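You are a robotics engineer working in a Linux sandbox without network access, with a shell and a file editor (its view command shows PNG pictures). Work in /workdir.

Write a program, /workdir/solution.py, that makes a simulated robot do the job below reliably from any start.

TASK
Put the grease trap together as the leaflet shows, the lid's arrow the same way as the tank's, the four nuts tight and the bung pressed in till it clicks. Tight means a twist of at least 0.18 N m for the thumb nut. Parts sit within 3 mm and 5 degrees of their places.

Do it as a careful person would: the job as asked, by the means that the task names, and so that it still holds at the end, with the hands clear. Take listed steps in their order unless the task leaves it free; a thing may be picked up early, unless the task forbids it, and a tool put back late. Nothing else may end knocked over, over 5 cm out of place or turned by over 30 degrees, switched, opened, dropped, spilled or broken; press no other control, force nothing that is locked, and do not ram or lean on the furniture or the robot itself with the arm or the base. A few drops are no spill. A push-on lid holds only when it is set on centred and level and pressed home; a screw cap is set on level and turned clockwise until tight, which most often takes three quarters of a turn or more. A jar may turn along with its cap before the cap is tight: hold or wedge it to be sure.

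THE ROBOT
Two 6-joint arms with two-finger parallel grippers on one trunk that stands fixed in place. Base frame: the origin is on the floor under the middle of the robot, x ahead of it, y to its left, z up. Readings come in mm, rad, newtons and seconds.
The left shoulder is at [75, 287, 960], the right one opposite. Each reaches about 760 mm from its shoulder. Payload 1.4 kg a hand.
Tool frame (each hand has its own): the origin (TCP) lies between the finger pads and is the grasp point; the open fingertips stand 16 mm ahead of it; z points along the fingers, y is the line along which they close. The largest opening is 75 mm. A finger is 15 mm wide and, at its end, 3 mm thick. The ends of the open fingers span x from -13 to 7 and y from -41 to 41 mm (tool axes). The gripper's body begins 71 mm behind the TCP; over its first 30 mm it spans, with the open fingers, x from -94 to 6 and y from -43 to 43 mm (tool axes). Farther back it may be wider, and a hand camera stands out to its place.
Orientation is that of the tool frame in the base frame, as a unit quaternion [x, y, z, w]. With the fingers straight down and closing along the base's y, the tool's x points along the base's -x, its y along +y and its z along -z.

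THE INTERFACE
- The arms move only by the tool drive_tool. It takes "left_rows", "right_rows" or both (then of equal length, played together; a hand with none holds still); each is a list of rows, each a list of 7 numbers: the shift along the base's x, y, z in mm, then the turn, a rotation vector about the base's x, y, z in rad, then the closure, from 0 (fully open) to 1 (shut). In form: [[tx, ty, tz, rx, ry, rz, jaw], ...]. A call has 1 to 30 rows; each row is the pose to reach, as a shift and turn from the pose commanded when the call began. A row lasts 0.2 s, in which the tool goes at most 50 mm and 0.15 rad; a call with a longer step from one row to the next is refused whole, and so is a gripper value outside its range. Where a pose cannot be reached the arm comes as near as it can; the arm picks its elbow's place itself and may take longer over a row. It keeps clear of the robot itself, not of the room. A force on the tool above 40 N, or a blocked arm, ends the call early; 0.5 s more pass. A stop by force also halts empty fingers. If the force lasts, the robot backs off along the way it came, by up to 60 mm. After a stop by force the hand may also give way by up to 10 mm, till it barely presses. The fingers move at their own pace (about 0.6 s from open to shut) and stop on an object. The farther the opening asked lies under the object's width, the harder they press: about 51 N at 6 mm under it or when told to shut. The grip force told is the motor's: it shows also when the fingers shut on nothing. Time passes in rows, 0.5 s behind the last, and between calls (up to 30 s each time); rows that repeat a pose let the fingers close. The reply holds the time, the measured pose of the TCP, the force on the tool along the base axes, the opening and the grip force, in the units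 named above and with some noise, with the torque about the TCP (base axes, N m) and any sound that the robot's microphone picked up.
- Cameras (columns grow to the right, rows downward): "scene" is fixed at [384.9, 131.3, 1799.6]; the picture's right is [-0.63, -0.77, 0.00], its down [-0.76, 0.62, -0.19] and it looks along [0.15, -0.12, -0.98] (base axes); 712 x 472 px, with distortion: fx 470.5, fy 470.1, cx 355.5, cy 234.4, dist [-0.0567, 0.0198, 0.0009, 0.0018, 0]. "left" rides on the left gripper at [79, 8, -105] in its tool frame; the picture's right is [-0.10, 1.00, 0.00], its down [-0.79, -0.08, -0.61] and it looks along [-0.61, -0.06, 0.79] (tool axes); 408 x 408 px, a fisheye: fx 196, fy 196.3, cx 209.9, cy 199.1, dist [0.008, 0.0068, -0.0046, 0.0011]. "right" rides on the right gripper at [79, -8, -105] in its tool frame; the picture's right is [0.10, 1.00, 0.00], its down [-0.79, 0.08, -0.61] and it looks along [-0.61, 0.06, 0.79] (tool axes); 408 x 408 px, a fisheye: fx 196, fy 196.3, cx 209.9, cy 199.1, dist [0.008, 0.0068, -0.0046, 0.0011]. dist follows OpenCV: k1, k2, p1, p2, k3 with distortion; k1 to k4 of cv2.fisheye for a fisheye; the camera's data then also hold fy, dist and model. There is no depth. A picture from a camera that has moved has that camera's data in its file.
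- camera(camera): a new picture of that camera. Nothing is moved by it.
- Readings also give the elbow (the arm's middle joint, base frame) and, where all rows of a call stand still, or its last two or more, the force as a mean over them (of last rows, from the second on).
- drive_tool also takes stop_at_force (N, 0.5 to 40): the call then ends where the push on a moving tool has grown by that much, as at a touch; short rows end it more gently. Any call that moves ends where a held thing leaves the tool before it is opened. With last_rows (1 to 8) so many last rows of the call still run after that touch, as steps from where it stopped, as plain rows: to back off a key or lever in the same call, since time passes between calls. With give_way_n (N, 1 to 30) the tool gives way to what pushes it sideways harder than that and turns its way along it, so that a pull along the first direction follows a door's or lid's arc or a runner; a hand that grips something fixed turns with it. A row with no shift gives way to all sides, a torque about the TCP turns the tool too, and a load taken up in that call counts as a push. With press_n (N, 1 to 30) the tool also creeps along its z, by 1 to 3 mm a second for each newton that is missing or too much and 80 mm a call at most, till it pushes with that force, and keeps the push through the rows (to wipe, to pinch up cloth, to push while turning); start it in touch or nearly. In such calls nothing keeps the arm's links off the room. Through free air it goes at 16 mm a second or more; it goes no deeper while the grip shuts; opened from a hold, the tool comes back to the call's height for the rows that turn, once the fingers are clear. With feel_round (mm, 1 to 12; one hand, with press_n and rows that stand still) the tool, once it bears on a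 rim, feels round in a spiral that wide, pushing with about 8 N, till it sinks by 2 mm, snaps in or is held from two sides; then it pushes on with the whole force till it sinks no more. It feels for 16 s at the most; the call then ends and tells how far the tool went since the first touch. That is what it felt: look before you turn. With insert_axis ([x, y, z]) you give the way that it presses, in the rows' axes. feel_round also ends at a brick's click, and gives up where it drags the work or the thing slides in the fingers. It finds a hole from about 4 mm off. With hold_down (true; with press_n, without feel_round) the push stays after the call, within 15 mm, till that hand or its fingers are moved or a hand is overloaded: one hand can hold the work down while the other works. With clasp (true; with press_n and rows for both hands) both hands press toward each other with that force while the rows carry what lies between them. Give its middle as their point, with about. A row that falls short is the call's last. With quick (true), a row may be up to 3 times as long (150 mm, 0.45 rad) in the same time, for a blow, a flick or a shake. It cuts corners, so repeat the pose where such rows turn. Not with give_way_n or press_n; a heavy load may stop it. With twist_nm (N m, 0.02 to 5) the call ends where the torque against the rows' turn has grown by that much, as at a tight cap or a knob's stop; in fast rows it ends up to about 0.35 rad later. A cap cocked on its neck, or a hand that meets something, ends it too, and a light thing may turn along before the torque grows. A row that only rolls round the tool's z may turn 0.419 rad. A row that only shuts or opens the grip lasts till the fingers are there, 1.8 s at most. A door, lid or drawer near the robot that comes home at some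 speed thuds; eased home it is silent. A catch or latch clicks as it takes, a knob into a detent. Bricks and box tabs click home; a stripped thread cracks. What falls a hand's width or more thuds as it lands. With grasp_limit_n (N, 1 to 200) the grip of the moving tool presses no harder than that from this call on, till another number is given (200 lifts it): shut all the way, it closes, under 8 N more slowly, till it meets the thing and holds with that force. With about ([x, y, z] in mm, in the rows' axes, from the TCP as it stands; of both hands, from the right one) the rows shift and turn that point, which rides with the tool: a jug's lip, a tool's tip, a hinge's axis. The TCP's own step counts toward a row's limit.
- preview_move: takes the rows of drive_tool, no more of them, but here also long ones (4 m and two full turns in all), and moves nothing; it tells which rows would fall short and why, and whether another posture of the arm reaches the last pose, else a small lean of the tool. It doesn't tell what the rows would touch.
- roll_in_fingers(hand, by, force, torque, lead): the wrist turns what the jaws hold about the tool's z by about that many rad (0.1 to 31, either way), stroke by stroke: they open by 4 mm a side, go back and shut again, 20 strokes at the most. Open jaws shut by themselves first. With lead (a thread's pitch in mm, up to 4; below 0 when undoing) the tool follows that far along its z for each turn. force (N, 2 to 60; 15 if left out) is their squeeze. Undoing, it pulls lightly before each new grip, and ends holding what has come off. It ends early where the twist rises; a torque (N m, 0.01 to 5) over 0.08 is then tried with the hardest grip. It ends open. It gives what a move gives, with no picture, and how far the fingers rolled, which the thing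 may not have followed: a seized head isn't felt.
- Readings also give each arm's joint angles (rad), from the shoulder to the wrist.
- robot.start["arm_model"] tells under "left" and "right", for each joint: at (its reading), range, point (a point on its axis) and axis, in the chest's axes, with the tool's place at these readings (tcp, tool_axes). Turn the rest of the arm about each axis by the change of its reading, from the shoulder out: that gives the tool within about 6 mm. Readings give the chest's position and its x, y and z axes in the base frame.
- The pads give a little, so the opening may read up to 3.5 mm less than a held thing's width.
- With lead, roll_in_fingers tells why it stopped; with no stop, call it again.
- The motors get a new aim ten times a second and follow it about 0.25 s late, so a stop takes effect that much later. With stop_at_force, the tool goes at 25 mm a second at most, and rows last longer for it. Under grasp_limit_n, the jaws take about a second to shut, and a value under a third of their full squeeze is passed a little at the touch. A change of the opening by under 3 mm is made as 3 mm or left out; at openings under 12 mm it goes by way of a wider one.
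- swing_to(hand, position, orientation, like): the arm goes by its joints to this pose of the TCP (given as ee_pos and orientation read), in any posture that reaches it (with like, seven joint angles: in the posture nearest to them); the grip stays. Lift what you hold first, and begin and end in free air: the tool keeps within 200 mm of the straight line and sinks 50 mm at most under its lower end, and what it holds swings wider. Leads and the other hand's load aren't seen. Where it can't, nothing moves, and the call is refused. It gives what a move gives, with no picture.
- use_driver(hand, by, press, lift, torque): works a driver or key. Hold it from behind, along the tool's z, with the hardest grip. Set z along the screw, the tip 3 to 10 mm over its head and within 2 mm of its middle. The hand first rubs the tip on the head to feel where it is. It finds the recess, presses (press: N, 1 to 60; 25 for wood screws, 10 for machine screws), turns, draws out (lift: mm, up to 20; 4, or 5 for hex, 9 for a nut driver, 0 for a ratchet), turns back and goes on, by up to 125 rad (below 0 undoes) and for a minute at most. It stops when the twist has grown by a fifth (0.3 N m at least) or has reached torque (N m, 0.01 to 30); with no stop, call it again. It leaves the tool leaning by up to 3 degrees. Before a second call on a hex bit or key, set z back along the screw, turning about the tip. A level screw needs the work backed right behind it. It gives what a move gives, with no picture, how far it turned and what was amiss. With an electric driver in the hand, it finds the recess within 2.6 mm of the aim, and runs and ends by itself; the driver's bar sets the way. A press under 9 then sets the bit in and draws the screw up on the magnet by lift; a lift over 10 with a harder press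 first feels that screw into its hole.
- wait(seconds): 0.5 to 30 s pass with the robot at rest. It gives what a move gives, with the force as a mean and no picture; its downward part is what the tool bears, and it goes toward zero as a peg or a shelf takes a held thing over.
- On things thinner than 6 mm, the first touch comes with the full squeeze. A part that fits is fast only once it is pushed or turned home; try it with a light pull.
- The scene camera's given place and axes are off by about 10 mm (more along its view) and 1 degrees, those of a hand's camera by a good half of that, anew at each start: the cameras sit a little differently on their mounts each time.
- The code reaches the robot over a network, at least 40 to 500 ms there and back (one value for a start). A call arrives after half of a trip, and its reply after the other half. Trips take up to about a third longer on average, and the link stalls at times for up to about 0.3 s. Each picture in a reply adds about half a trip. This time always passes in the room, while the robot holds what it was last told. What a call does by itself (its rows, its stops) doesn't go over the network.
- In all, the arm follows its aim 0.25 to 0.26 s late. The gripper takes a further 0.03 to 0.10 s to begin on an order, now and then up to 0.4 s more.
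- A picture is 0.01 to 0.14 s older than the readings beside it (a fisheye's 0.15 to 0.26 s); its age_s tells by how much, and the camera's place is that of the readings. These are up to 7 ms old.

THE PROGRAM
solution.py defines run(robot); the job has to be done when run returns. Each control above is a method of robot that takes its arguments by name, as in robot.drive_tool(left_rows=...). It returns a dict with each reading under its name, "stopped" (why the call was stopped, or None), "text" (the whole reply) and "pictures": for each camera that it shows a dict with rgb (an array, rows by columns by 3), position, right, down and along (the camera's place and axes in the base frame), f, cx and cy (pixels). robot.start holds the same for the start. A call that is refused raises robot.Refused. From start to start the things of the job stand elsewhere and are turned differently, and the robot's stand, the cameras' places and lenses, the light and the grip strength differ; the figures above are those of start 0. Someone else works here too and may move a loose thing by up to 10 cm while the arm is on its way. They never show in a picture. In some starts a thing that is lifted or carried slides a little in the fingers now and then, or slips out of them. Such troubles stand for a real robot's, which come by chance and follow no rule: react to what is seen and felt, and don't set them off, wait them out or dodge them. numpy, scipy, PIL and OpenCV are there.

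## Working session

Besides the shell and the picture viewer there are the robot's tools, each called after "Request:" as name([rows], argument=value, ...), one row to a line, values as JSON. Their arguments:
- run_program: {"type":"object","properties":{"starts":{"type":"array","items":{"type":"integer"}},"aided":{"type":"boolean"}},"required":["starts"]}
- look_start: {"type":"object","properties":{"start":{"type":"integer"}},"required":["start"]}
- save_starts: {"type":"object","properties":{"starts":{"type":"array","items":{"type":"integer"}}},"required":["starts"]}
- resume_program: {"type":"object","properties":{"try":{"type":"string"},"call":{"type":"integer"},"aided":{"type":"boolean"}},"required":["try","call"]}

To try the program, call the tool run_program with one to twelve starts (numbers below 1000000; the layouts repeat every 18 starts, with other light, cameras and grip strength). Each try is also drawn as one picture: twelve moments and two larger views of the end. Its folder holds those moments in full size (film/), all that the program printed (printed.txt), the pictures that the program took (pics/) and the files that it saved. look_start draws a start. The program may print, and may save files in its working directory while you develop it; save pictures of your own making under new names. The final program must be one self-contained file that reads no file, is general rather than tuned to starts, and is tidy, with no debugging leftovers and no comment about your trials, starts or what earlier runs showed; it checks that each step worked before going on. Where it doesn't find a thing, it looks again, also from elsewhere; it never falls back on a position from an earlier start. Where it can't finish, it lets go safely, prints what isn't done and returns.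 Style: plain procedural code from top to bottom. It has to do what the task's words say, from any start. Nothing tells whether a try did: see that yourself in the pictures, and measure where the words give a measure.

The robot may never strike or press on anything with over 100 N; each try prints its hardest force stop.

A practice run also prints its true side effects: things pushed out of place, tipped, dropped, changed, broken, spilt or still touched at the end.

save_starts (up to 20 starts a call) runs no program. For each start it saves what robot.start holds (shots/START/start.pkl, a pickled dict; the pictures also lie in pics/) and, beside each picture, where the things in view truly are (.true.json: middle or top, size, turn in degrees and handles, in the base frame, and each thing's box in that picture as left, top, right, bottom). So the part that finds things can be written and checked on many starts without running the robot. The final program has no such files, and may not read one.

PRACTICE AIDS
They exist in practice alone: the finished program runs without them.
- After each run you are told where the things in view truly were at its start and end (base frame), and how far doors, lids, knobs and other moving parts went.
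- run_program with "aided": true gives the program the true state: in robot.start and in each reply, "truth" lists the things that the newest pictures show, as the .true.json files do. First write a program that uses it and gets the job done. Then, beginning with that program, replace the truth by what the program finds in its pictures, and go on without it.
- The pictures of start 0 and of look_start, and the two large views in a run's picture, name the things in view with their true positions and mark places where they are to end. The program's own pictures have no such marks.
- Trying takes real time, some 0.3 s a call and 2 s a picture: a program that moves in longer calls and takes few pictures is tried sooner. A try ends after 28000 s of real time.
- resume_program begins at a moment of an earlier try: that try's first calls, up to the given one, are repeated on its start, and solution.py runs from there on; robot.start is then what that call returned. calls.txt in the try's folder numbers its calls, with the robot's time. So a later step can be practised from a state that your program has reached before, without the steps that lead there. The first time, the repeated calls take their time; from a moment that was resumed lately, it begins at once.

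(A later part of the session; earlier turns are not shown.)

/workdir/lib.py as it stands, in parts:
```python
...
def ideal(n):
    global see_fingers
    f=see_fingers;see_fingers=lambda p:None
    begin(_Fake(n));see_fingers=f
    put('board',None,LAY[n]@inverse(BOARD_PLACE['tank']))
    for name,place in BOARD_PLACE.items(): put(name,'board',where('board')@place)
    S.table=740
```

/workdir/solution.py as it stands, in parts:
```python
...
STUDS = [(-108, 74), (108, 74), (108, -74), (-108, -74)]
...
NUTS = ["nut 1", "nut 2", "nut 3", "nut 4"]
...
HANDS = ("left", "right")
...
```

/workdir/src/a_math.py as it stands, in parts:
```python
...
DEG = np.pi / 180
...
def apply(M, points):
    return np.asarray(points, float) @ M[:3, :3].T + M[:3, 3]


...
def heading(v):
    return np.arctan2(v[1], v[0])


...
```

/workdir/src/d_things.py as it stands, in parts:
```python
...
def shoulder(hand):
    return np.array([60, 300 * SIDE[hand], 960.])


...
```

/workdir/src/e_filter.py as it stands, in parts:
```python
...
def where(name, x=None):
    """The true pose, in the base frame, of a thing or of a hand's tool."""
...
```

```bash
cd /workdir; cat build.py dev/wrap.py dev/p1.py dev/n3.py dev/n5.py dev/n6.py dev/b1.py
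```

```text
"""build.py final | build.py dev/x.py [run call]"""
import sys,glob,base64,zlib
src=''.join(open(f).read() for f in sorted(glob.glob('/workdir/src/[a-z]_*.py')))
if sys.argv[1]=='final':
    src=''.join(l for l in src.splitlines(True) if not l.rstrip().endswith('#dev'))
else:
    src+=open('/workdir/dev/wrap.py').read()+open(sys.argv[1]).read()
    if len(sys.argv)>2:
        d=glob.glob('/workdir/runs/%s*'%sys.argv[2])[0];print(d)
        src+='\nRESUME=(%d,%r)\n'%(int(sys.argv[3]),base64.b64encode(zlib.compress(open(d+'/ck_%s.pkl'%sys.argv[3],'rb').read())).decode())
    src+='\nrun=_dev_run(run)\n'
open('/workdir/solution.py','w').write(src);compile(src,'s','exec')


# ================================================================ development harness (not in the final program)
import pickle as _pk, time as _time, copy as _copy, traceback as _tb, base64 as _b64, zlib as _zl
np.set_printoptions(precision=1, suppress=True, linewidth=220)
DEV = dict(n=0, truth=None, pics=[], calls=[], t0=_time.time())
def _state(): return _copy.deepcopy({k: v for k, v in vars(S).items() if not k.startswith('__') and k not in ('robot', 'picture', 'reply')})
class _Proxy:
    def __init__(s, r): s.r = r; s.start = r.start; s.Refused = r.Refused
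    def __getattr__(s, name):
        f = getattr(s.r, name)
        def call(**k):
            out = f(**k); DEV['n'] += 1
            if out.get('truth') and name == 'camera': DEV['truth'] = out['truth']
            if name == 'camera':
                DEV['pics'].append(dict(n=DEV['n'], cam=k['camera'], pic={a: b for a, b in out['pictures'][k['camera']].items() if a != 'rgb'}, png=cv2.imencode('.png', out['pictures'][k['camera']]['rgb'])[1], state=_state(), truth=out.get('truth'), fits=[], note=DEV.get('note')))
            else:
                DEV['calls'].append(dict(n=DEV['n'], name=name, k=k, out={a: b for a, b in out.items() if a not in ('pictures', 'truth')}, note=DEV.get('note')))
                for l in out['text'].split('\n'):
                    if not any(l.startswith(p) for p in ('time_s', 'left_', 'right_', 'chest', 'left joints allow', 'right joints allow')) and l.strip(): log('!!', l[:260])
            return out
        return call
_lines = []
def log(*a):
    s = '[%d] ' % DEV['n'] + ' '.join(('%.2f' % x) if isinstance(x, float) else str(x) for x in a); _lines.append(s)
    open('dev.txt', 'a').write(s + '\n')
_tf0 = try_fit
def try_fit(picture, name, *a, **k):
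    fit, seen, H = _tf0(picture, name, *a, **k)
    if DEV['pics']: DEV['pics'][-1]['fits'].append(dict(name=name, seen=seen, **({k: fit[k] for k in ('pose', 'match', 'count', 'matches', 'information', 'score')} | {'uv': fit['samples']['uv']} if fit else {})))
    return fit, seen, H
_see0 = see
def see(picture, name, *a, **k):
    before = inverse(camera_at(picture['camera'])) @ where(name)
    r = _see0(picture, name, *a, **k)
    f = DEV['pics'][-1]['fits'][-1] if DEV['pics'] and DEV['pics'][-1]['fits'] else {}
    log('  see', picture['camera'], name, r, *((f['count'], float(f['match'])) if 'count' in f else ()), between(before, inverse(camera_at(picture['camera'])) @ where(name)) * [1, 1, 1, 57.3, 57.3, 57.3])
    return r
_TN = dict(tank='tank', screen='screen', baffle='baffle', weir='weir', strainer='strainer', pipe='pipe', lid='lid', bung='bung', nut='nut')
_HH = dict(tank=66, screen=45, baffle=46, weir=36, strainer=46, pipe=40, lid=16, bung=12.5, nut=9)
def truth_of(name):
    key = name.split()[0]; c = [t for t in DEV['truth'] or [] if key in t['name'] and 'leaflet' not in t['name']]
    if not c: return None
    p = apply(where(name), (0, 0, _HH[key]))
    return min(c, key=lambda t: np.linalg.norm(np.array(t['centre']) - p))
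def tell(name):
    """truth and belief, both in the tank's frame"""
    t, k = truth_of(name), truth_of('tank') or DEV.get('tank')
    if t is None or k is None: return log('  truth', name, 'not shown')
    DEV['tank'] = k; W = pose(k['centre'][:2] + [752], rot_z(k['yaw'] * DEG)); M = inverse(where('tank')) @ where(name)
    log('  truth', name, apply(inverse(W), t['centre']) - (0, 0, _HH[name.split()[0]]), 'yaw', t['yaw'] - k['yaw'], 'tilt', t['tilt'], '| belief', apply(M, (0, 0, _HH[name.split()[0]])) - (0, 0, _HH[name.split()[0]]), 'yaw %.1f tilt %.1f' % (heading(M[:3, 0]) / DEG, np.arccos(min(M[2, 2], 1)) / DEG))
def checkpoint(label):
    DEV['note'] = label; log('== ' + label, 't=%.0f real=%.0f' % (S.reply['time_s'], _time.time() - DEV['t0']))
    _pk.dump(_state(), open('ck_%d.pkl' % DEV['n'], 'wb'))
RESUME = None
def resumed(robot):
    if RESUME is None: return False
    for k, v in _pk.loads(_zl.decompress(_b64.b64decode(RESUME[1]))).items(): setattr(S, k, v)
    S.robot = robot; DEV['n'] = RESUME[0]; take_reply(robot.wait(seconds=.5)); return True
def _dev_run(main):
    def run(robot):
        robot = _Proxy(robot); DEV['truth'] = robot.start.get('truth')
        try: main(robot)
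        except BaseException as e:
            log('EXC', _tb.format_exc()[-1500:]); print('EXC', repr(e))
        log('end real=%.0f' % (_time.time() - DEV['t0']))
        _pk.dump(dict(pics=DEV['pics'], calls=DEV['calls']), open('log.pkl', 'wb'))
    return run
def rd(hand): 
    r=S.reply;return 'F',np.array(r[hand+'_contact_force']),'T',np.array(r[hand+'_wrist_torque'])*100,'open',r[hand+'_opening'],'grip',r[hand+'_finger_force'],'lag',trailing(hand)*1e3
def rel(name,to='tank'):
    M=inverse(where(to))@where(name);return M[:3,3],'tilt',np.arctan2(M[:2,2],M[2,2])/DEG
def run(robot):
    if not resumed(robot): find_board(begin(robot))
    for name in SLOT_X:
        fit_plate(name);checkpoint('done '+name)
    fit_strainer();checkpoint('done strainer')
    fit_pipe();checkpoint('done pipe')
    fit_lid();checkpoint('done lid')
def nut_grip(bearing,tilt,gap=4):
    return grip_at((0,0,gap+4.8*np.cos(tilt)+5.4*np.sin(tilt)),tilt,bearing)
def run(robot):
    resumed(robot); hand='left'
    seat_lid(hand); checkpoint('done lid')
    name='nut 1';stud=pose((*STUDS[0],STUD_TOP))
    styles=[(nut_grip(0,t*DEG),t*.05) for t in range(0,51,5)]
    plan=choose_grip(name,styles,ALL_ROUND,raised(stud,-7),(42,42),25)
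    log(name, plan[:3], apply(plan[3], PAD), np.arccos(-plan[3][2, 2]) / DEG)
    hand=take(name,plan,42,27,25)
    line_up(hand,name,raised(stud,4),.6,.02,'lid');checkpoint('over stud')
    for k in range(6):
        jiggle(hand,name,raised(stud,-1),(0,0,0),1.5,2+.4*k,rows=20);watch(hand,'lid');tell(name);log(off(name,stud),*rd(hand))
        if off(name,stud)[2]<-3.5: break
    checkpoint('on stud')
    leave_thing(hand,name,42,20)
    checkpoint('left nut')
def send(hand, steps, **options):
    start, rows = S.aim[hand], []
    for q, jaw in steps:
        S.aim[hand], S.jaw[hand] = arm_chain(hand, q)[0], jaw
        rows.append([float(v) for v in (*(S.aim[hand][:3, 3] - start[:3, 3]), *turn_vector(S.aim[hand][:3, :3] @ start[:3, :3].T), jaw)])
    take_reply(S.robot.drive_tool(**{hand + "_rows": rows}, **options))
def twist(hand,name):
    J=arm_jacobian(hand,S.q[hand],where(name)[:3,3]+12*UP)
    w=np.linalg.solve(J.T,trailing(hand)*STIFFNESS);return w[:3]*1000,w[3:]*100
def run(robot):
    resumed(robot); hand='left'; name='nut 1'
    use(hand)
    b0=heading(where(name)[:3,3]-shoulder(hand))
    G=lambda b,t=25: pose(where(name)[:3,3])@grip_at((0,0,11.5),t*DEG,b0+b)
    log([round(reach_margin(hand,G(b*DEG))) for b in range(-80,81,20)])
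    lim=65*DEG
    travel(hand,raised(G(lim),25),40);look(hand,'tank','lid',name);move(hand,G(lim),8);look(hand,'tank','lid',name);settle(hand,G(lim),1.5,2,.03)
    for i in range(17):
        t0=S.reply['time_s']
        B=np.linspace(lim,-lim,9)[1:]
        fw=pressing(hand,[G(b) for b in B],[-2*UP]*8,[where(name)[:3,3]]*8)
        q0=arm_joints(hand,S.aim[hand])[0]
        send(hand,[(q0,1)]+[(q,1) for q in fw],quick=True,grasp_limit_n=9)
        log('turned',np.array(miss(hand,G(-lim))),*rd(hand)[4:],*twist(hand,name))
        q0=wanted_joints(hand,G(-lim))
        bw=commands_along(hand,[G(b) for b in np.linspace(-lim,lim,8)[1:]])
        send(hand,[(q0,closure(40))]+[(q,closure(40)) for q in bw],quick=True)
        loosen(name,(0,0,.5,0,0,0))
        look(hand,'tank','lid',name);log('back',np.array(miss(hand,G(lim))),'t',S.reply['time_s']-t0);tell(name)
    checkpoint('spun')
exec_=0
def twist(hand,name):
    J=arm_jacobian(hand,S.q[hand],where(name)[:3,3]+12*UP)
    dq=np.linalg.solve(J,(0,0,0,0,0,-1))
    return float(dq@(trailing(hand)*STIFFNESS)), float(abs(dq)@(FRICTION*STIFFNESS)),dq*100
def run(robot):
    resumed(robot); hand='left'; name='nut 1'
    b0=heading(where(name)[:3,3]-shoulder(hand))
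    G=lambda b,t=25: pose(where(name)[:3,3])@grip_at((0,0,11.5),t*DEG,b0+b)
    move(hand,G(.5),15);look(hand,'tank','lid',name);settle(hand,G(.5),1,2,.03)
    b=.5
    for force,n in ((200,20),):
        set_jaws(hand,0,force)
        for i in range(n):
            b-=.07
            drive(hand,commands_along(hand,[G(b)]));snapshot(hand)
            actual=heading(-where(hand)[:3,0])-b0
            log(force,'cmd',b/DEG,'is',actual/DEG,'nut',truth_of(name)['yaw'],truth_of('tank')['yaw'],*twist(hand,name),*rd(hand))
def run(robot):
    resumed(robot); hand='left'; name='bung'
    move(hand,raised(where(hand),30),10)
    goal=pose((BUNG_HOLE_X,0,FLANGE_TOP+LID_THICKNESS-8))
    styles=[(grip_at((0,0,12.5+4.8*np.cos(t*DEG)+5.4*np.sin(t*DEG)),t*DEG),t*.15) for t in range(0,41,5)]
    plan=choose_grip(name,styles,ALL_ROUND,goal,(36,30),30)
    log(name, plan[:3], apply(plan[3], PAD), np.arccos(-plan[3][2, 2]) / DEG)
    hand=take(name,plan,36,17.6,25)
    line_up(hand,name,raised(goal,12),.6,.02,'lid');checkpoint('over hole')
    for k in range(2):
        jiggle(hand,name,raised(goal,7),(0,0,0),2,1.8,rows=20);watch(hand,'lid');tell(name);log(off(name,goal)*(1,1,1,57,57,57),*rd(hand))
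    checkpoint('in hole')
    for f in (5,8,11,14,18,22,26,30):
        drive(hand,pressing(hand,[tool_for(name,goal)]*2,[-f*UP]*2,[where(name)[:3,3]]*2))
        watch(hand,'lid');tell(name);log(f,off(name,goal)*(1,1,1,57,57,57),*rd(hand),[k for k in S.reply if not k.startswith(('left','right'))])
        if 'click' in S.reply['text']: break
    leave_thing(hand,name,30,25)
```

```bash
cd /workdir; cat lib.py show.py s14.py s16.py s18.py
```

```text
import glob as _g, sys as _s
for _f in sorted(_g.glob('/workdir/src/[a-y]_*.py')): exec(compile(open(_f).read(),_f,'exec'))
from tl import load,sheet,rundir
def draw(pic,items,s=2,gamma=.75,crop=None):
    im=cv2.resize((255*(pic['rgb']/255.)**gamma).astype(np.uint8),None,fx=s,fy=s,interpolation=cv2.INTER_CUBIC)
    for uv,col in items:
        for i,p in enumerate(uv):
            c=col if isinstance(col,tuple) else ((0,255,0) if col[i]>.5 else (255,0,0))
            cv2.circle(im,tuple(int(v*16) for v in (p+.5)*s-.5),10 if s<4 else 16,c,-1,cv2.LINE_AA,4)
    if crop: im=im[crop[1]*s:(crop[1]+crop[3])*s,crop[0]*s:(crop[0]+crop[2])*s]
    return im
def truth_pose(l,name,k=0,z=752.):
    t=[t for t in l['truth'] if name in t['name']][k]
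    return pose(t['centre'][:2]+[z],rot_z(t['yaw']*DEG))
def adj(M):
    R,p=M[:3,:3],M[:3,3];A=np.zeros((6,6));A[:3,:3]=A[3:,3:]=R;A[:3,3:]=np.cross(p,R.T).T;return A
def ortho(pic,M,o,ex,ey,w,h,s):
    a,b=np.meshgrid(np.arange(0,w,1/s),np.arange(0,h,1/s))
    P=np.array(o)+a[...,None]*np.array(ex)+b[...,None]*np.array(ey)
    uv=project(pic,apply(M,P)).astype(np.float32)
    return cv2.remap(pic['rgb'],uv[...,0],uv[...,1],cv2.INTER_CUBIC)
import pickle
from tl import plot
def logof(d): return pickle.load(open(_g.glob('/workdir/runs/%s*'%d)[0]+'/log.pkl','rb'))
def restore(p):
    for k,v in pickle.loads(pickle.dumps(p['state'])).items(): setattr(S,k,v)
    pic=dict(p['pic']);pic['rgb']=cv2.imdecode(p['png'],1);pic['camera']=p['cam'];return pic
class _Fake:
    def __init__(s,n): s.start=pickle.load(open('/workdir/shots/%d/start.pkl'%n,'rb'))
LAY=pickle.load(open('/workdir/lay.pkl','rb'))
def ideal(n):
    global see_fingers
    f=see_fingers;see_fingers=lambda p:None
    begin(_Fake(n));see_fingers=f
    put('board',None,LAY[n]@inverse(BOARD_PLACE['tank']))
    for name,place in BOARD_PLACE.items(): put(name,'board',where('board')@place)
    S.table=740
"""show.py run n1 n2 ... [crop=x,y,w,h] [s=2] [raw=1]"""
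from lib import *
import sys
L=logof(sys.argv[1]);ns=[int(a) for a in sys.argv[2:] if '=' not in a];o=dict(a.split('=') for a in sys.argv[2:] if '=' in a)
crop=eval(o['crop']) if 'crop' in o else None;s=int(o.get('s',1 if crop is None else 3));ims=[];lab=[]
for p in L['pics']:
    if p['n'] in ns or not ns:
        pic=restore(p);ims.append(draw(pic,[] if 'raw' in o else [(f['uv'],f['matches']) for f in p['fits'] if 'uv' in f],s,crop=crop));lab.append(p['n'])
sheet(ims,int(o.get('cols',min(len(ims),max(1,1700//ims[0].shape[1])))),labels=lab)
from lib import *
def nut_grip(bearing,tilt,gap=4):
    R=tool_axes(bearing,tilt)
    return pose((0,0,gap+4.8*np.cos(tilt)+5.4*np.sin(tilt)),R)@pose((-2,0,-10))
pts=np.vstack([fingers_at(28),fingers_at(38),BODY_POINTS])
def span(ok,b):
    best=(0,0,0);i=0
    while i<len(ok):
        j=i
        while j<len(ok) and ok[j]: j+=1
        if j-i>best[0]: best=(j-i,b[i],b[j-1])
        i=j+1
    return best
for n in (0,5,6,9,11,1,2,3,14,10):
    ideal(n);W=where('tank');put('lid','tank',W@pose((0,0,114)))
    print('start',n)
    for k,(u,v) in enumerate(STUDS):
        hand=min(HANDS,key=lambda h:np.linalg.norm(apply(W,(u,v,0))-shoulder(h)));p=apply(W,(u,v,120));b0=heading(p-shoulder(hand));row=[]
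        for others in (0,):
            scene=obstacles(*NUTS)
            for t in (0,10,20,30,35,40,45,50,55):
                b=np.arange(-110,111,5)
                ok=[]
                for x in b:
                    T=pose(p)@nut_grip(b0+x*DEG,t*DEG)
                    ok.append(min(reach_margin(hand,T),reach_margin(hand,raised(T,20)))>0 and distance(apply(T,pts[pts[:,2]<0]),scene)>6)
                c,lo,hi=span(ok,b);row.append('%d:%d..%d'%(t,lo,hi) if c else '')
        print('  ',(u,v),hand,'r=%d'%np.hypot(*(p-shoulder(hand))[:2]),*row)
    for nut in NUTS:
        for hand in HANDS:
            p=where(nut)[:3,3];b0=heading(p-shoulder(hand));row=[];scene=obstacles(nut)
            for t in (0,10,20,30,35,40,45,50,55):
                b=np.arange(-110,111,5);ok=[]
                for x in b:
                    T=pose(p)@nut_grip(b0+x*DEG,t*DEG)
                    ok.append(min(reach_margin(hand,T),reach_margin(hand,raised(T,20)))>0 and distance(apply(T,pts[pts[:,2]<0]),scene)>6)
                c,lo,hi=span(ok,b);row.append('%d:%d..%d'%(t,lo,hi) if c else '')
            if any(row): print('    ',nut,hand,*row)
exec(open('s15.py').read().split('for n in (0,6')[0])
def swung(W,d,e,c=100):
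    p=np.array([-108,-74,0.]);e=W[:3,:3]@unit(np.array(e,float))
    for i in range(int(d)):
        r=W[:3,:3]@p;t=np.cross(UP,r);A=np.eye(3)+np.outer(t,t)/c**2;f=np.linalg.solve(A,e)
        W=pose(W[:3,3]+f,rot_z(t@f/c**2)@W[:3,:3])
    return W
for n in (0,6,5):
  for d,e in((0,(0,-1,0)),(45,(.3,-1,0)),(60,(.3,-1,0)),(60,(0,-1,0)),(70,(.5,-1,0))):
    ideal(n);W0=where('tank');W=swung(W0,d,e);put('tank','board',W)
    print('start',n,d,e,between(W0,W)[[0,1,5]]*[1,1,57.3],'studs r',[round(min(np.hypot(*(apply(W,(u,v,0))-shoulder(h))[:2]) for h in HANDS)) for u,v in STUDS],'body-nut',min(distance(apply(where(k),SHAPES[k]['edges'][:,:3])+(0,0,1),{'tank':inverse(W)}) for k in NUTS).round())
    report('strainer',[(grip_at((0,0,86),t*DEG),t*.05,(t,)) for t in range(0,56,5)],(0,np.pi),pose((-73,0,17),rot_z(90*DEG)),66,105,55)
    report('lid',[(grip_at((x,0,16),t*DEG),t*.05+abs(x)*.1,(t,x)) for t in range(0,66,5) for x in (0,-12,-24)],(0,np.pi),pose((0,0,114)),34,30)
from lib import *
import time
np.set_printoptions(precision=0,suppress=True,linewidth=200)
for n in (1,3,8,14,16,2):
    ideal(n);name='screen';W=where(name);sc=obstacles(name);pts=np.vstack([fingers_at(22),BODY_POINTS])
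    print('start',n,'r',np.hypot(*(W[:2,3]-shoulder('left')[:2])).round(),'bearing off',round((heading(W[:3,1])-heading(W[:3,3]-shoulder('left')))/DEG))
    for y,d in ((-30,20),(-42,20),(-42,30)):
      for t in (30,35,40,45,50,55):
        row=[]
        for lean in (0,-6,-12,-18,-24):
            T=W@tipped(grip_at((0,y,90-d),t*DEG,90*DEG),lean*DEG)
            row.append('%4d/%3d'%(min(reach_margin('left',T),reach_margin('left',raised(T,20))),distance(apply(T,pts),sc)))
        if n in (8,1) or (y,d)==(-42,20): print('  y',y,'d',d,'t',t,*row)
```

View /workdir/start0/pics/000_scene.png

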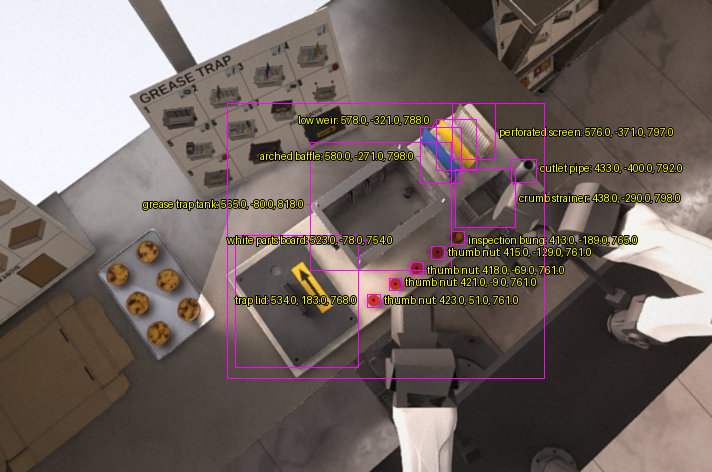

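```bash
cd /workdir; cat s15.py; cat tl.py | head -60; ls runs; ls runs/026*; cat runs/026*/dev.txt | tail -40; cat shots/0/pics/000_scene.true.json | head -c 3000
```

```text
from lib import *
import time,sys
def report(name,styles,turns,goal,opening,rise,release=None):
    t=time.time()
    scene,start=obstacles(name),where(name);best=[]
    points=np.vstack([fingers_at(opening),BODY_POINTS]);p2=np.vstack([fingers_at(release or opening),BODY_POINTS])
    for hand in HANDS:
        for style,cost,lab in styles:
            grips=[pose(R=rot_z(turn))@style for turn in turns]
            ends=[max(((ease(hand,M@g,pp,scene,up),i) for i,g in enumerate(grips))) for M,up,pp in((start,20,points),(where('tank')@goal,rise,p2))]
            sc=[e[0] for e in ends];best.append((min(sc)+.1*max(sc)-cost,hand,lab,[grips[e[1]] for e in ends]))
    b=max(best,key=lambda b:b[0]);h=b[1]
    Ts=[start@b[3][0],where('tank')@goal@b[3][1]]
    print('  %-9s %-5s %-16s score %5.1f reach %4.0f %4.0f %4.0f room %4.1f %4.1f  %.1fs'%(name,h,b[2],b[0],reach_margin(h,Ts[0]),reach_margin(h,Ts[1]),reach_margin(h,raised(Ts[1],rise)),distance(apply(Ts[0],points),scene),distance(apply(Ts[1],p2),scene),time.time()-t))
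    put(name,'tank',where('tank')@goal)
for n in (0,6,11,1,2,14,3):
    ideal(n);print('start',n)
    for p in SLOT_X:
        H=PLATE_HEIGHT[p]
        report(p,[(grip_at((0,y,H-14),t*DEG,90*DEG),t*.05+abs(y)*.05,(t,y)) for t in range(10,66,5) for y in (0,-15,-30,-45)],(0,np.pi),pose((SLOT_X[p],0,17)),24,105,14)
    report('strainer',[(grip_at((0,0,86),t*DEG),t*.05,(t,)) for t in range(0,56,5)],(0,np.pi),pose((-73,0,17),rot_z(90*DEG)),66,105,55)
    report('pipe',[(grip_at((0,0,z),t*DEG),t*.05+(z-68)*.3,(t,z)) for t in range(0,56,5) for z in (68,72)],ALL_ROUND,pose((84,0,17)),44,105,34)
    report('lid',[(grip_at((x,0,16),t*DEG),t*.05+abs(x)*.1,(t,x)) for t in range(0,66,5) for x in (0,-12,-24)],(0,np.pi),pose((0,0,114)),34,30)
    for k,(u,v) in enumerate(STUDS): put(NUTS[k],'tank',where('tank')@pose((u,v,120)))
    report('bung',[(grip_at((0,0,19),t*DEG),abs(t-10)*.1,(t,)) for t in range(0,56,5)],ALL_ROUND,pose((80,0,112)),36,20)
import pickle,cv2,numpy as np,glob,sys
np.set_printoptions(precision=2,suppress=True,linewidth=200)
def rundir(n): return glob.glob('/workdir/runs/%03d_*'%int(n))[0]
def load(n): return pickle.load(open(rundir(n)+'/log.pkl','rb'))
def sheet(ims,cols,scale=1.,path='/workdir/v/a.png',labels=None,gamma=1.):
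    out=[]
    for i,im in enumerate(ims):
        im=np.ascontiguousarray(im[:,:,::-1])
        if gamma!=1: im=(255*(im/255.)**gamma).astype(np.uint8)
        if scale!=1: im=cv2.resize(im,None,fx=scale,fy=scale,interpolation=cv2.INTER_CUBIC if scale>1 else cv2.INTER_AREA)
        if labels is not None: cv2.putText(im,str(labels[i]),(4,16),0,0.5,(0,255,0),1)
        out.append(im)
    H=max(o.shape[0] for o in out);W=max(o.shape[1] for o in out)
    out=[np.pad(o,((0,H-o.shape[0]),(0,W-o.shape[1]),(0,0))) for o in out]
    while len(out)%cols: out.append(np.zeros_like(out[0]))
    cv2.imwrite(path,np.vstack([np.hstack(out[i:i+cols]) for i in range(0,len(out),cols)]))
def plot(series,title='',w=300,h=220,line=True):
    im=np.full((h,w,3),255,np.uint8);xs=np.concatenate([np.asarray(s[0],float) for s in series]);ys=np.concatenate([np.asarray(s[1],float) for s in series])
    x0,x1,y0,y1=xs.min(),xs.max()+1e-9,ys.min(),ys.max()+1e-9
    X=lambda x:(36+(np.asarray(x)-x0)/(x1-x0)*(w-42));Y=lambda y:(h-16-(np.asarray(y)-y0)/(y1-y0)*(h-32))
    def ticks(a,b):
        s=10**np.floor(np.log10((b-a)/3));s*=1 if (b-a)/s<7 else 2 if (b-a)/s<14 else 5
        return np.arange(np.ceil(a/s)*s,b,s)
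    for t in ticks(y0,y1): cv2.line(im,(36,int(Y(t))),(w,int(Y(t))),(220,220,220));cv2.putText(im,'%g'%round(t,4),(0,int(Y(t))+4),0,.35,(0,0,0))
    for t in ticks(x0,x1): cv2.line(im,(int(X(t)),14),(int(X(t)),h-14),(220,220,220));cv2.putText(im,'%g'%round(t,4),(int(X(t))-8,h-3),0,.35,(0,0,0))
    for s,c in zip(series,[(0,0,255),(255,0,0),(0,150,0),(200,0,200),(0,170,170),(0,0,0)]*3):
        P=np.c_[X(s[0]),Y(s[1])].astype(int)
        if line: cv2.polylines(im,[P],False,c,1,cv2.LINE_AA)
        for p in P: cv2.circle(im,tuple(map(int,p)),1,c,-1)
    cv2.putText(im,title,(40,11),0,.4,(0,0,0));return im
002_start16
003_start1
004_start1
005_start11
006_start11
007_start11
008_start6
009_start5
010_start0
010_start5
011_start5
012_start14
012_start5
013_start0
013_start2
014_start1
015_start1
016_start11
016_start14
017_start11
018_start11
019_start11
020_start11
021_start11
022_start11
023_start11
024_start11
025_start11
026_start11
calls.txt
ck_318.pkl
ck_322.pkl
dev.txt
film
film.png
log.pkl
pics
printed.txt
solution.py
[326]   see right tank True 108 0.65 [-0.2  0.2  0.1  0.   0.   0. ]
[326]   see right lid True 236 0.89 [-0.1 -0.1 -0.3 -0.1 -0.   0. ]
[326]   load bung 41 0.89 moved 0.22 [-0.3  0.3 -0.3 -0.  -0.  -0. ]
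[326]   truth bung [ 81.2   1.8 115.5] yaw -39.00 tilt 0 | belief [ 81.   -0.3 116.9] yaw 0.1 tilt 0.4
[326] 8 [ 1.  -0.3  4.9  0.3  0.2  0.1] F [-3.9 -2.5  9.3] T [-2. -5.  4.] open 16.30 grip 56.20 lag [  2.8  66.6   6.2 -40.2 -14.8   8.3] ['stopped', 'text', 'time_s', 'chest position', 'chest axes', 'truth', 'pictures']
[328]   see right tank True 114 0.64 [-0.2  0.1  0.   0.   0.   0. ]
[328]   see right lid True 231 0.89 [-0.1 -0.2 -0.3 -0.1 -0.   0. ]
[328]   load bung 41 0.88 moved 0.14 [-0.4  0.3 -0.5 -0.1 -0.2  0. ]
[328]   truth bung [ 81.2   1.8 115.5] yaw -39.00 tilt 1 | belief [ 80.5  -0.5 116.6] yaw 0.1 tilt 0.2
[328] 11 [ 0.5 -0.4  4.6  0.2  0.   0.1] F [-1.4 -1.6 13.7] T [-3.  6.  5.] open 16.30 grip 56.10 lag [  1.   77.3  26.6 -62.5 -16.4   7. ] ['stopped', 'text', 'time_s', 'chest position', 'chest axes', 'truth', 'pictures']
[329] !! heard: snap
[330]   see right tank True 181 0.73 [ 0.2  0.  -0.1 -0.  -0.  -0. ]
[330]   see right lid True 305 0.88 [ 0.1  0.  -0.3 -0.  -0.  -0. ]
[330]   load bung 42 0.89 moved 0.33 [-0.8  0.6 -0.8 -0.   0.1  0. ]
[330]   truth bung [ 81.2   1.8 112.5] yaw -39.00 tilt 1 | belief [ 81.7  -0.  113.3] yaw -0.2 tilt 0.0
[330] 14 [ 1.7 -0.   1.3 -0.   0.  -0.2] F [ 2.1  0.6 17.2] T [2. 7. 0.] open 16.30 grip 55.70 lag [  1.6  87.5  48.3 -68.6 -21.    3.6] ['stopped', 'text', 'time_s', 'chest position', 'chest axes', 'heard', 'truth', 'pictures']
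[332]   see right tank True 117 0.64 [-0.1 -0.  -0.1 -0.  -0.   0. ]
[332]   see right lid True 239 0.89 [-0.1 -0.1 -0.2 -0.  -0.  -0. ]
[332]   load bung 41 0.89 moved 0.35 [-0.6  0.5 -0.9 -0.4 -0.5  0. ]
[332]   truth bung [ 81.2   1.8 112.5] yaw -39.00 tilt 1 | belief [ 81.   -0.3 113.2] yaw -0.2 tilt 0.0
[332] 18 [ 1.  -0.3  1.2 -0.  -0.  -0.1] F [-0.3 -2.5 19. ] T [ 2. -8.  0.] open 16.30 grip 56.10 lag [  5.4 107.6  54.2 -85.7 -32.6  -2.2] ['stopped', 'text', 'time_s', 'chest position', 'chest axes', 'truth', 'pictures']
[334]   see right tank True 180 0.72 [ 0.1  0.1 -0.1 -0.   0.  -0. ]
[334]   see right lid True 304 0.87 [ 0.   0.  -0.3 -0.  -0.  -0. ]
[334]   load bung 48 0.87 moved 1.57 [ 1.6 -1.3  0.1 -5.8 -7.  -0. ]
[334]   truth bung [ 81.2   1.8 112.5] yaw -39.00 tilt 1 | belief [ 81.5  -0.2 112.5] yaw 0.3 tilt 9.2
[334] 22 [ 3.  -1.4  0.6 -5.8 -7.  -0.1] F [-1.2 -0.5 24.3] T [-3. -2. -2.] open 16.30 grip 55.80 lag [   3.2  127.3   62.6 -100.7  -36.7   -9.4] ['stopped', 'text', 'time_s', 'chest position', 'chest axes', 'truth', 'pictures']
[336]   see right tank True 259 0.72 [ 1.8 -4.4 -2.6 -0.7 -0.3  0.1]
[336]   see right lid True 331 0.87 [ 0.1 -0.1 -1.2 -0.1 -0.1  0. ]
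[336]   load bung 48 0.85 moved 0.44 [ 0.9 -0.7  0.2 -2.  -2.5  0. ]
[336]   truth bung [ 82.1   0.7 113.5] yaw -39.00 tilt 6 | belief [ 82.1  -0.8 113.7] yaw 0.6 tilt 1.1
[336] 26 [ 2.3 -0.7  1.7  0.5 -1.   0.6] F [ 1.   2.4 24. ] T [-37.  20.  -3.] open 16.30 grip 56.00 lag [ -9.2 121.2  83.1 -16.5 -21.   -3.6] ['stopped', 'text', 'time_s', 'chest position', 'chest axes', 'truth', 'pictures']
[338]   see right tank True 214 0.58 [ 0.3 -0.5 -0.6 -0.1 -0.1 -0. ]
[338]   see right lid True 329 0.80 [ 0.4 -0.3 -2.2 -0.1 -0.2 -0. ]
[338]   load bung 32 0.80 moved 0.78 [ 0.5 -0.5 -0.2 -2.5 -3.2 -0. ]
[338]   truth bung [ 82.1   0.7 113.5] yaw -39.00 tilt 6 | belief [ 81.9  -1.  110.2] yaw 0.5 tilt 5.0
[338] 30 [ 2.8 -1.6 -1.7 -2.7 -4.1  0.4] F [-4.3 -0.4 30. ] T [-30.   0.   6.] open 16.30 grip 55.70 lag [ -7.5 158.   78.2 -32.9 -18.1   3.6] ['stopped', 'text', 'time_s', 'chest position', 'chest axes', 'truth', 'pictures']
[341]   see right tank True 120 0.55 [ 0.3 -0.7 -0.4 -0.1 -0.1  0. ]
[341]   see right bung True 28 0.74 [ 1.2  0.9 -2.1 -0.3  0.1 -0. ]
[341]   truth bung [ 81.2   0.8 113.5] yaw -39.00 tilt 3 | belief [ 83.2  -0.1 108.3] yaw 0.5 tilt 5.1
[341] end real=73
{"time_s": 0.0, "things": [{"name": "grease trap tank", "centre": [565.0, -80.0, 818.0], "size": [264.0, 172.0, 132.0], "yaw": -93.0, "tilt": 0, "foot_top_z": [752.0, 884.0], "box": [310, 142, 451, 270]}, {"name": "perforated screen", "centre": [576.0, -371.0, 797.0], "size": [3.0, 122.0, 90.0], "yaw": -93.0, "tilt": 0, "foot_top_z": [752.0, 842.0], "box": [452, 103, 495, 159]}, {"name": "arched baffle", "centre": [580.0, -271.0, 798.0], "size": [3.0, 122.0, 92.0], "yaw": -93.0, "tilt": 0, "foot_top_z": [752.0, 844.0], "box": [420, 127, 461, 183]}, {"name": "low weir", "centre": [578.0, -321.0, 788.0],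 "size": [3.0, 122.0, 72.0], "yaw": -93.0, "tilt": 0, "foot_top_z": [752.0, 824.0], "box": [436, 119, 476, 170]}, {"name": "crumb strainer", "centre": [438.0, -290.0, 798.0], "size": [58.0, 116.0, 92.0], "yaw": -3.0, "tilt": 0, "foot_top_z": [752.0, 844.0], "box": [455, 169, 515, 227]}, {"name": "outlet pipe", "centre": [433.0, -400.0, 792.0], "size": [28.0, 28.0, 80.0], "yaw": -93.0, "tilt": 0, "foot_top_z": [752.0, 832.0], "box": [511, 159, 536, 182]}, {"name": "trap lid", "centre": [534.0, 183.0, 768.0], "size": [244.0, 172.0, 32.0], "yaw": -3.0, "tilt": 0, "foot_top_z": [752.0, 784.0], "box": [235, 235, 358, 367]}, {"name": "thumb nut", "centre": [423.0, 51.0, 761.0], "size": [28.0, 28.0, 18.0], "yaw": -93.0, "tilt": 0, "foot_top_z": [752.0, 770.0], "box": [367, 294, 380, 307]}, {"name": "thumb nut", "centre": [421.0, -9.0, 761.0], "size": [28.0, 28.0, 18.0], "yaw": -93.0, "tilt": 0, "foot_top_z": [752.0, 770.0], "box": [389, 278, 401, 290]}, {"name": "thumb nut", "centre": [418.0, -69.0, 761.0], "size": [28.0, 28.0, 18.0], "yaw": -93.0, "tilt": 0, "foot_top_z": [752.0, 770.0], "box": [410, 262, 423, 274]}, {"name": "thumb nut", "centre": [415.0, -129.0, 761.0], "size": [28.0, 28.0, 18.0], "yaw": -93.0, "tilt": 0, "foot_top_z": [752.0, 770.0], "box": [431, 246, 444, 259]}, {"name": "inspection bung", "centre": [413.0, -189.0, 765.0], "size": [30.0, 30.0, 24.0], "yaw": -93.0, "tilt": 0, "foot_top_z": [753.0, 777.0], "box": [451, 231, 464, 244]}, {"name": "white parts board", "centre": [523.0, -78.0, 754.0], "size": [720.0, 280.0, 28.0], "yaw": -93.0, "tilt": 0, "foot_top_z": [740.0, 768.0], "box": [227, 103, 544, 378]}]}
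```

```bash
cd /workdir; cat > s19.py <<'EOF'
from lib import *
np.set_printoptions(precision=0,suppress=True,linewidth=200)
for n in range(18):
    ideal(n);W=where('tank')
    print(n,W[:2,3].round(),'yaw %.0f'%(heading(W[:3,0])/DEG),'studs',[[round(np.hypot(*(apply(W,(u,v,0))-shoulder(h))[:2])) for h in HANDS] for u,v in STUDS],'nuts',[[round(np.hypot(*(where(k)[:3,3]-shoulder(h))[:2])) for h in HANDS] for k in (NUTS[0],NUTS[3],'bung','screen','lid')])
EOF
python3 s19.py; timeout 300 python3 s16.py | grep start
```

```text
0 [565. -80.] yaw -93 studs [[646, 668], [755, 583], [644, 441], [513, 548]] nuts [[441, 507], [556, 395], [601, 370], [845, 519], [491, 679]]
1 [463. 373.] yaw -46 studs [[431, 888], [533, 837], [428, 690], [292, 751]] nuts [[219, 693], [342, 628], [393, 617], [633, 786], [301, 854]]
2 [470. 382.] yaw -41 studs [[431, 892], [544, 858], [445, 710], [296, 751]] nuts [[226, 689], [361, 642], [414, 637], [651, 822], [289, 843]]
3 [480. 370.] yaw -51 studs [[456, 899], [546, 835], [435, 690], [313, 766]] nuts [[239, 712], [347, 634], [394, 617], [637, 773], [333, 876]]
4 [446. 362.] yaw -46 studs [[411, 871], [515, 818], [413, 671], [272, 735]] nuts [[200, 678], [328, 610], [381, 598], [619, 766], [281, 839]]
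5 [561. -44.] yaw -90 studs [[622, 681], [731, 594], [622, 452], [488, 561]] nuts [[416, 520], [533, 407], [580, 381], [823, 526], [466, 692]]
6 [584. -67.] yaw -95 studs [[663, 693], [760, 600], [643, 460], [525, 576]] nuts [[451, 537], [553, 419], [596, 390], [840, 526], [515, 709]]
7 [451. 395.] yaw -43 studs [[425, 899], [526, 853], [421, 706], [286, 761]] nuts [[212, 702], [335, 642], [386, 632], [625, 805], [297, 860]]
8 [491. 412.] yaw -50 studs [[483, 940], [562, 877], [444, 732], [339, 807]] nuts [[264, 752], [355, 675], [399, 659], [643, 812], [367, 915]]
9 [569. -61.] yaw -93 studs [[642, 681], [746, 591], [633, 450], [506, 563]] nuts [[434, 523], [544, 407], [588, 380], [832, 520], [490, 696]]
10 [462. 369.] yaw -41 studs [[418, 877], [535, 843], [439, 695], [285, 736]] nuts [[215, 674], [356, 627], [410, 622], [645, 808], [274, 828]]
11 [445. -15.] yaw -87 studs [[497, 602], [626, 499], [531, 361], [371, 495]] nuts [[305, 464], [448, 328], [501, 293], [738, 424], [334, 636]]
12 [466. 373.] yaw -50 studs [[443, 894], [533, 831], [423, 685], [300, 761]] nuts [[226, 707], [335, 629], [383, 613], [625, 768], [321, 871]]
13 [452. 374.] yaw -43 studs [[416, 880], [524, 837], [424, 689], [279, 742]] nuts [[207, 682], [339, 625], [392, 616], [629, 793], [281, 840]]
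14 [472. 393.] yaw -37 studs [[429, 897], [550, 876], [455, 728], [298, 753]] nuts [[229, 688], [372, 655], [426, 655], [661, 850], [280, 836]]
15 [451. 365.] yaw -46 studs [[417, 876], [521, 823], [418, 676], [278, 740]] nuts [[205, 682], [332, 615], [384, 603], [623, 772], [287, 843]]
16 [489. 391.] yaw -48 studs [[467, 918], [560, 863], [448, 717], [325, 782]] nuts [[251, 725], [360, 657], [407, 644], [650, 808], [340, 886]]
17 [450. 365.] yaw -42 studs [[407, 870], [522, 830], [425, 683], [273, 730]] nuts [[203, 670], [342, 616], [396, 609], [631, 791], [268, 826]]
start 0 0 (0, -1, 0) [0. 0. 0.] studs r [646, 583, 441, 513] body-nut 19.0
start 0 45 (0.3, -1, 0) [ -3.78 -23.18  11.4 ] studs r [598, 585, 438, 482] body-nut 19.0
start 0 60 (0.3, -1, 0) [ -5.46 -32.05  14.96] studs r [581, 584, 436, 472] body-nut 18.0
start 0 60 (0, -1, 0) [-18.59 -38.29  12.53] studs r [576, 577, 430, 461] body-nut 9.0
start 0 70 (0.5, -1, 0) [  2.47 -32.22  18.42] studs r [576, 588, 441, 476] body-nut 10.0
start 6 0 (0, -1, 0) [0. 0. 0.] studs r [663, 600, 460, 525] body-nut 19.0
start 6 45 (0.3, -1, 0) [ -3.78 -23.18  11.4 ] studs r [614, 603, 457, 491] body-nut 19.0
start 6 60 (0.3, -1, 0) [ -5.46 -32.05  14.96] studs r [597, 602, 455, 481] body-nut 18.0
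start 6 60 (0, -1, 0) [-18.59 -38.29  12.53] studs r [592, 596, 450, 470] body-nut 9.0
start 6 70 (0.5, -1, 0) [  2.47 -32.22  18.42] studs r [591, 606, 458, 483] body-nut 10.0
start 5 0 (0, -1, 0) [0. 0. 0.] studs r [622, 594, 452, 488] body-nut 19.0
start 5 45 (0.3, -1, 0) [ -3.78 -23.18  11.4 ] studs r [573, 596, 449, 458] body-nut 19.0
start 5 60 (0.3, -1, 0) [ -5.46 -32.05  14.96] studs r [556, 595, 447, 448] body-nut 18.0
start 5 60 (0, -1, 0) [-18.59 -38.29  12.53] studs r [551, 588, 441, 436] body-nut 9.0
start 5 70 (0.5, -1, 0) [  2.47 -32.22  18.42] studs r [551, 599, 451, 452] body-nut 10.0
```

```bash
cd /workdir; timeout 500 python3 s14.py | grep -v nut
```

```text
start 0
   (-108, 74) left r=646        50:-25..10 55:-35..5
   (108, 74) right r=583     35:-30..30 40:-40..40 45:-50..50 50:0..55 55:5..55
   (108, -74) right r=440 0:-110..-30 10:-110..110 20:-105..105 30:-95..95 35:-90..90 40:-90..90 45:-85..85 50:-85..85 55:-80..80
   (-108, -74) left r=512   20:-50..50 30:-65..65 35:-70..70 40:-70..70 45:-75..75 50:-75..75 55:-75..75
start 5
   (-108, 74) left r=621      40:-5..5 45:-30..30 50:-40..10 55:-45..5
   (108, 74) right r=593     35:-15..15 40:-35..35 45:-45..45 50:0..50 55:5..55
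   (108, -74) right r=451 0:-110..-55 10:-110..110 20:-100..100 30:-90..90 35:-90..90 40:-85..85 45:-85..85 50:-85..85 55:-80..80
   (-108, -74) left r=487 0:-110..-105  20:-80..80 30:-80..80 35:-80..80 40:-80..80 45:-80..80 50:-80..80 55:-80..80
start 6
   (-108, 74) left r=662        50:-10..5 55:-30..0
   (108, 74) right r=600      40:-30..30 45:-40..40 50:0..50 55:5..55
   (108, -74) right r=460 0:-110..-65 10:-110..110 20:-95..95 30:-90..90 35:-85..85 40:-85..85 45:-85..85 50:-80..80 55:-80..80
   (-108, -74) left r=524   20:-20..20 30:-60..60 35:-65..65 40:-70..70 45:-70..70 50:-70..70 55:-70..70
start 9
   (-108, 74) left r=642       45:-10..10 50:-30..5 55:-40..0
   (108, 74) right r=591     35:-20..20 40:-35..35 45:-45..45 50:0..50 55:5..55
   (108, -74) right r=450 0:-110..-50 10:-110..110 20:-100..100 30:-90..90 35:-90..90 40:-85..85 45:-85..85 50:-85..85 55:-80..80
   (-108, -74) left r=506   20:-55..55 30:-70..70 35:-75..75 40:-75..75 45:-75..75 50:-75..75 55:-75..75
start 11
   (-108, 74) left r=496   20:-70..70 30:-75..75 35:-80..80 40:-80..80 45:-80..65 50:-75..15 55:-75..10
   (108, 74) right r=498   20:-70..70 30:-75..75 35:-75..75 40:-80..80 45:-60..80 50:-5..75 55:0..75
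   (108, -74) right r=361 0:-110..110 10:-110..110 20:-110..110 30:-100..100 35:-100..100 40:-95..95 45:-90..90 50:-85..85 55:-85..85
   (-108, -74) left r=371 0:-110..110 10:-110..110 20:-110..110 30:-100..100 35:-100..100 40:-95..95 45:-90..90 50:-90..90 55:-85..85
start 1
   (-108, 74) left r=431 0:-110..110 10:-110..110 20:-105..105 30:-95..95 35:-90..90 40:-90..90 45:-85..55 50:-85..0 55:-85..-5
   (108, 74) left r=533    30:-55..55 35:-60..60 40:-65..65 45:0..65 50:-70..-40 55:60..70
   (108, -74) left r=428 0:-110..110 10:-110..110 20:-110..110 30:-95..95 35:-95..95 40:-90..90 45:-50..90 50:-50..85 55:-20..85
   (-108, -74) left r=292 0:-110..110 10:-110..110 20:-105..105 30:-100..100 35:-95..95 40:-90..90 45:-85..85 50:-85..85 55:-80..80
start 2
   (-108, 74) left r=430 0:-110..110 10:-110..110 20:-110..110 30:-95..95 35:-90..90 40:-90..90 45:-85..60 50:-85..5 55:-85..0
   (108, 74) left r=544    30:-45..45 35:-55..55 40:-60..60 45:0..65 50:-65..-35 55:60..65
   (108, -74) left r=445 0:-110..-40 10:-110..110 20:-100..100 30:-90..90 35:-90..90 40:-85..85 45:-45..85 50:-45..85 55:-15..80
   (-108, -74) left r=296 0:-110..110 10:-110..110 20:-105..105 30:-100..100 35:-95..95 40:-90..90 45:-90..90 50:-85..85 55:-80..80
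start 3
   (-108, 74) left r=455 0:-110..-60 10:-110..110 20:-95..95 30:-90..90 35:-85..85 40:-85..85 45:-85..50 50:-80..0 55:-80..-5
   (108, 74) left r=546    30:-45..45 35:-55..55 40:-60..60 45:-5..60 50:-65..-40 55:55..65
   (108, -74) left r=434 0:-110..110 10:-110..110 20:-105..105 30:-95..95 35:-90..90 40:-90..90 45:-55..85 50:-55..85 55:-25..85
   (-108, -74) left r=313 0:-110..110 10:-110..110 20:-105..105 30:-100..100 35:-95..95 40:-95..95 45:-90..90 50:-85..85 55:-80..80
start 14
   (-108, 74) left r=429 0:-110..110 10:-110..110 20:-110..110 30:-95..95 35:-95..95 40:-90..90 45:-85..60 50:-85..10 55:-85..5
   (108, 74) left r=549    30:-40..40 35:-50..50 40:-55..55 45:5..60 50:-65..-35 55:-65..-65
   (108, -74) left r=454 0:-110..-60 10:-110..110 20:-95..95 30:-90..90 35:-90..90 40:-85..85 45:-45..85 50:-45..85 55:-15..80
   (-108, -74) left r=298 0:-110..110 10:-110..110 20:-105..105 30:-100..100 35:-95..95 40:-90..90 45:-90..90 50:-85..85 55:-80..80
start 10
   (-108, 74) left r=417 0:-110..110 10:-110..110 20:-110..110 30:-100..100 35:-95..95 40:-90..90 45:-90..60 50:-85..5 55:-85..0
   (108, 74) left r=534    30:-55..55 35:-60..60 40:-65..65 45:5..65 50:-70..-35 55:-70..-65
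   (108, -74) left r=438 0:-110..-25 10:-110..110 20:-105..105 30:-95..95 35:-90..90 40:-90..90 45:-45..85 50:-45..85 55:-15..80
   (-108, -74) left r=284 0:-110..110 10:-110..110 20:-105..105 30:-100..100 35:-95..95 40:-90..90 45:-85..85 50:-85..85 55:-80..80
```

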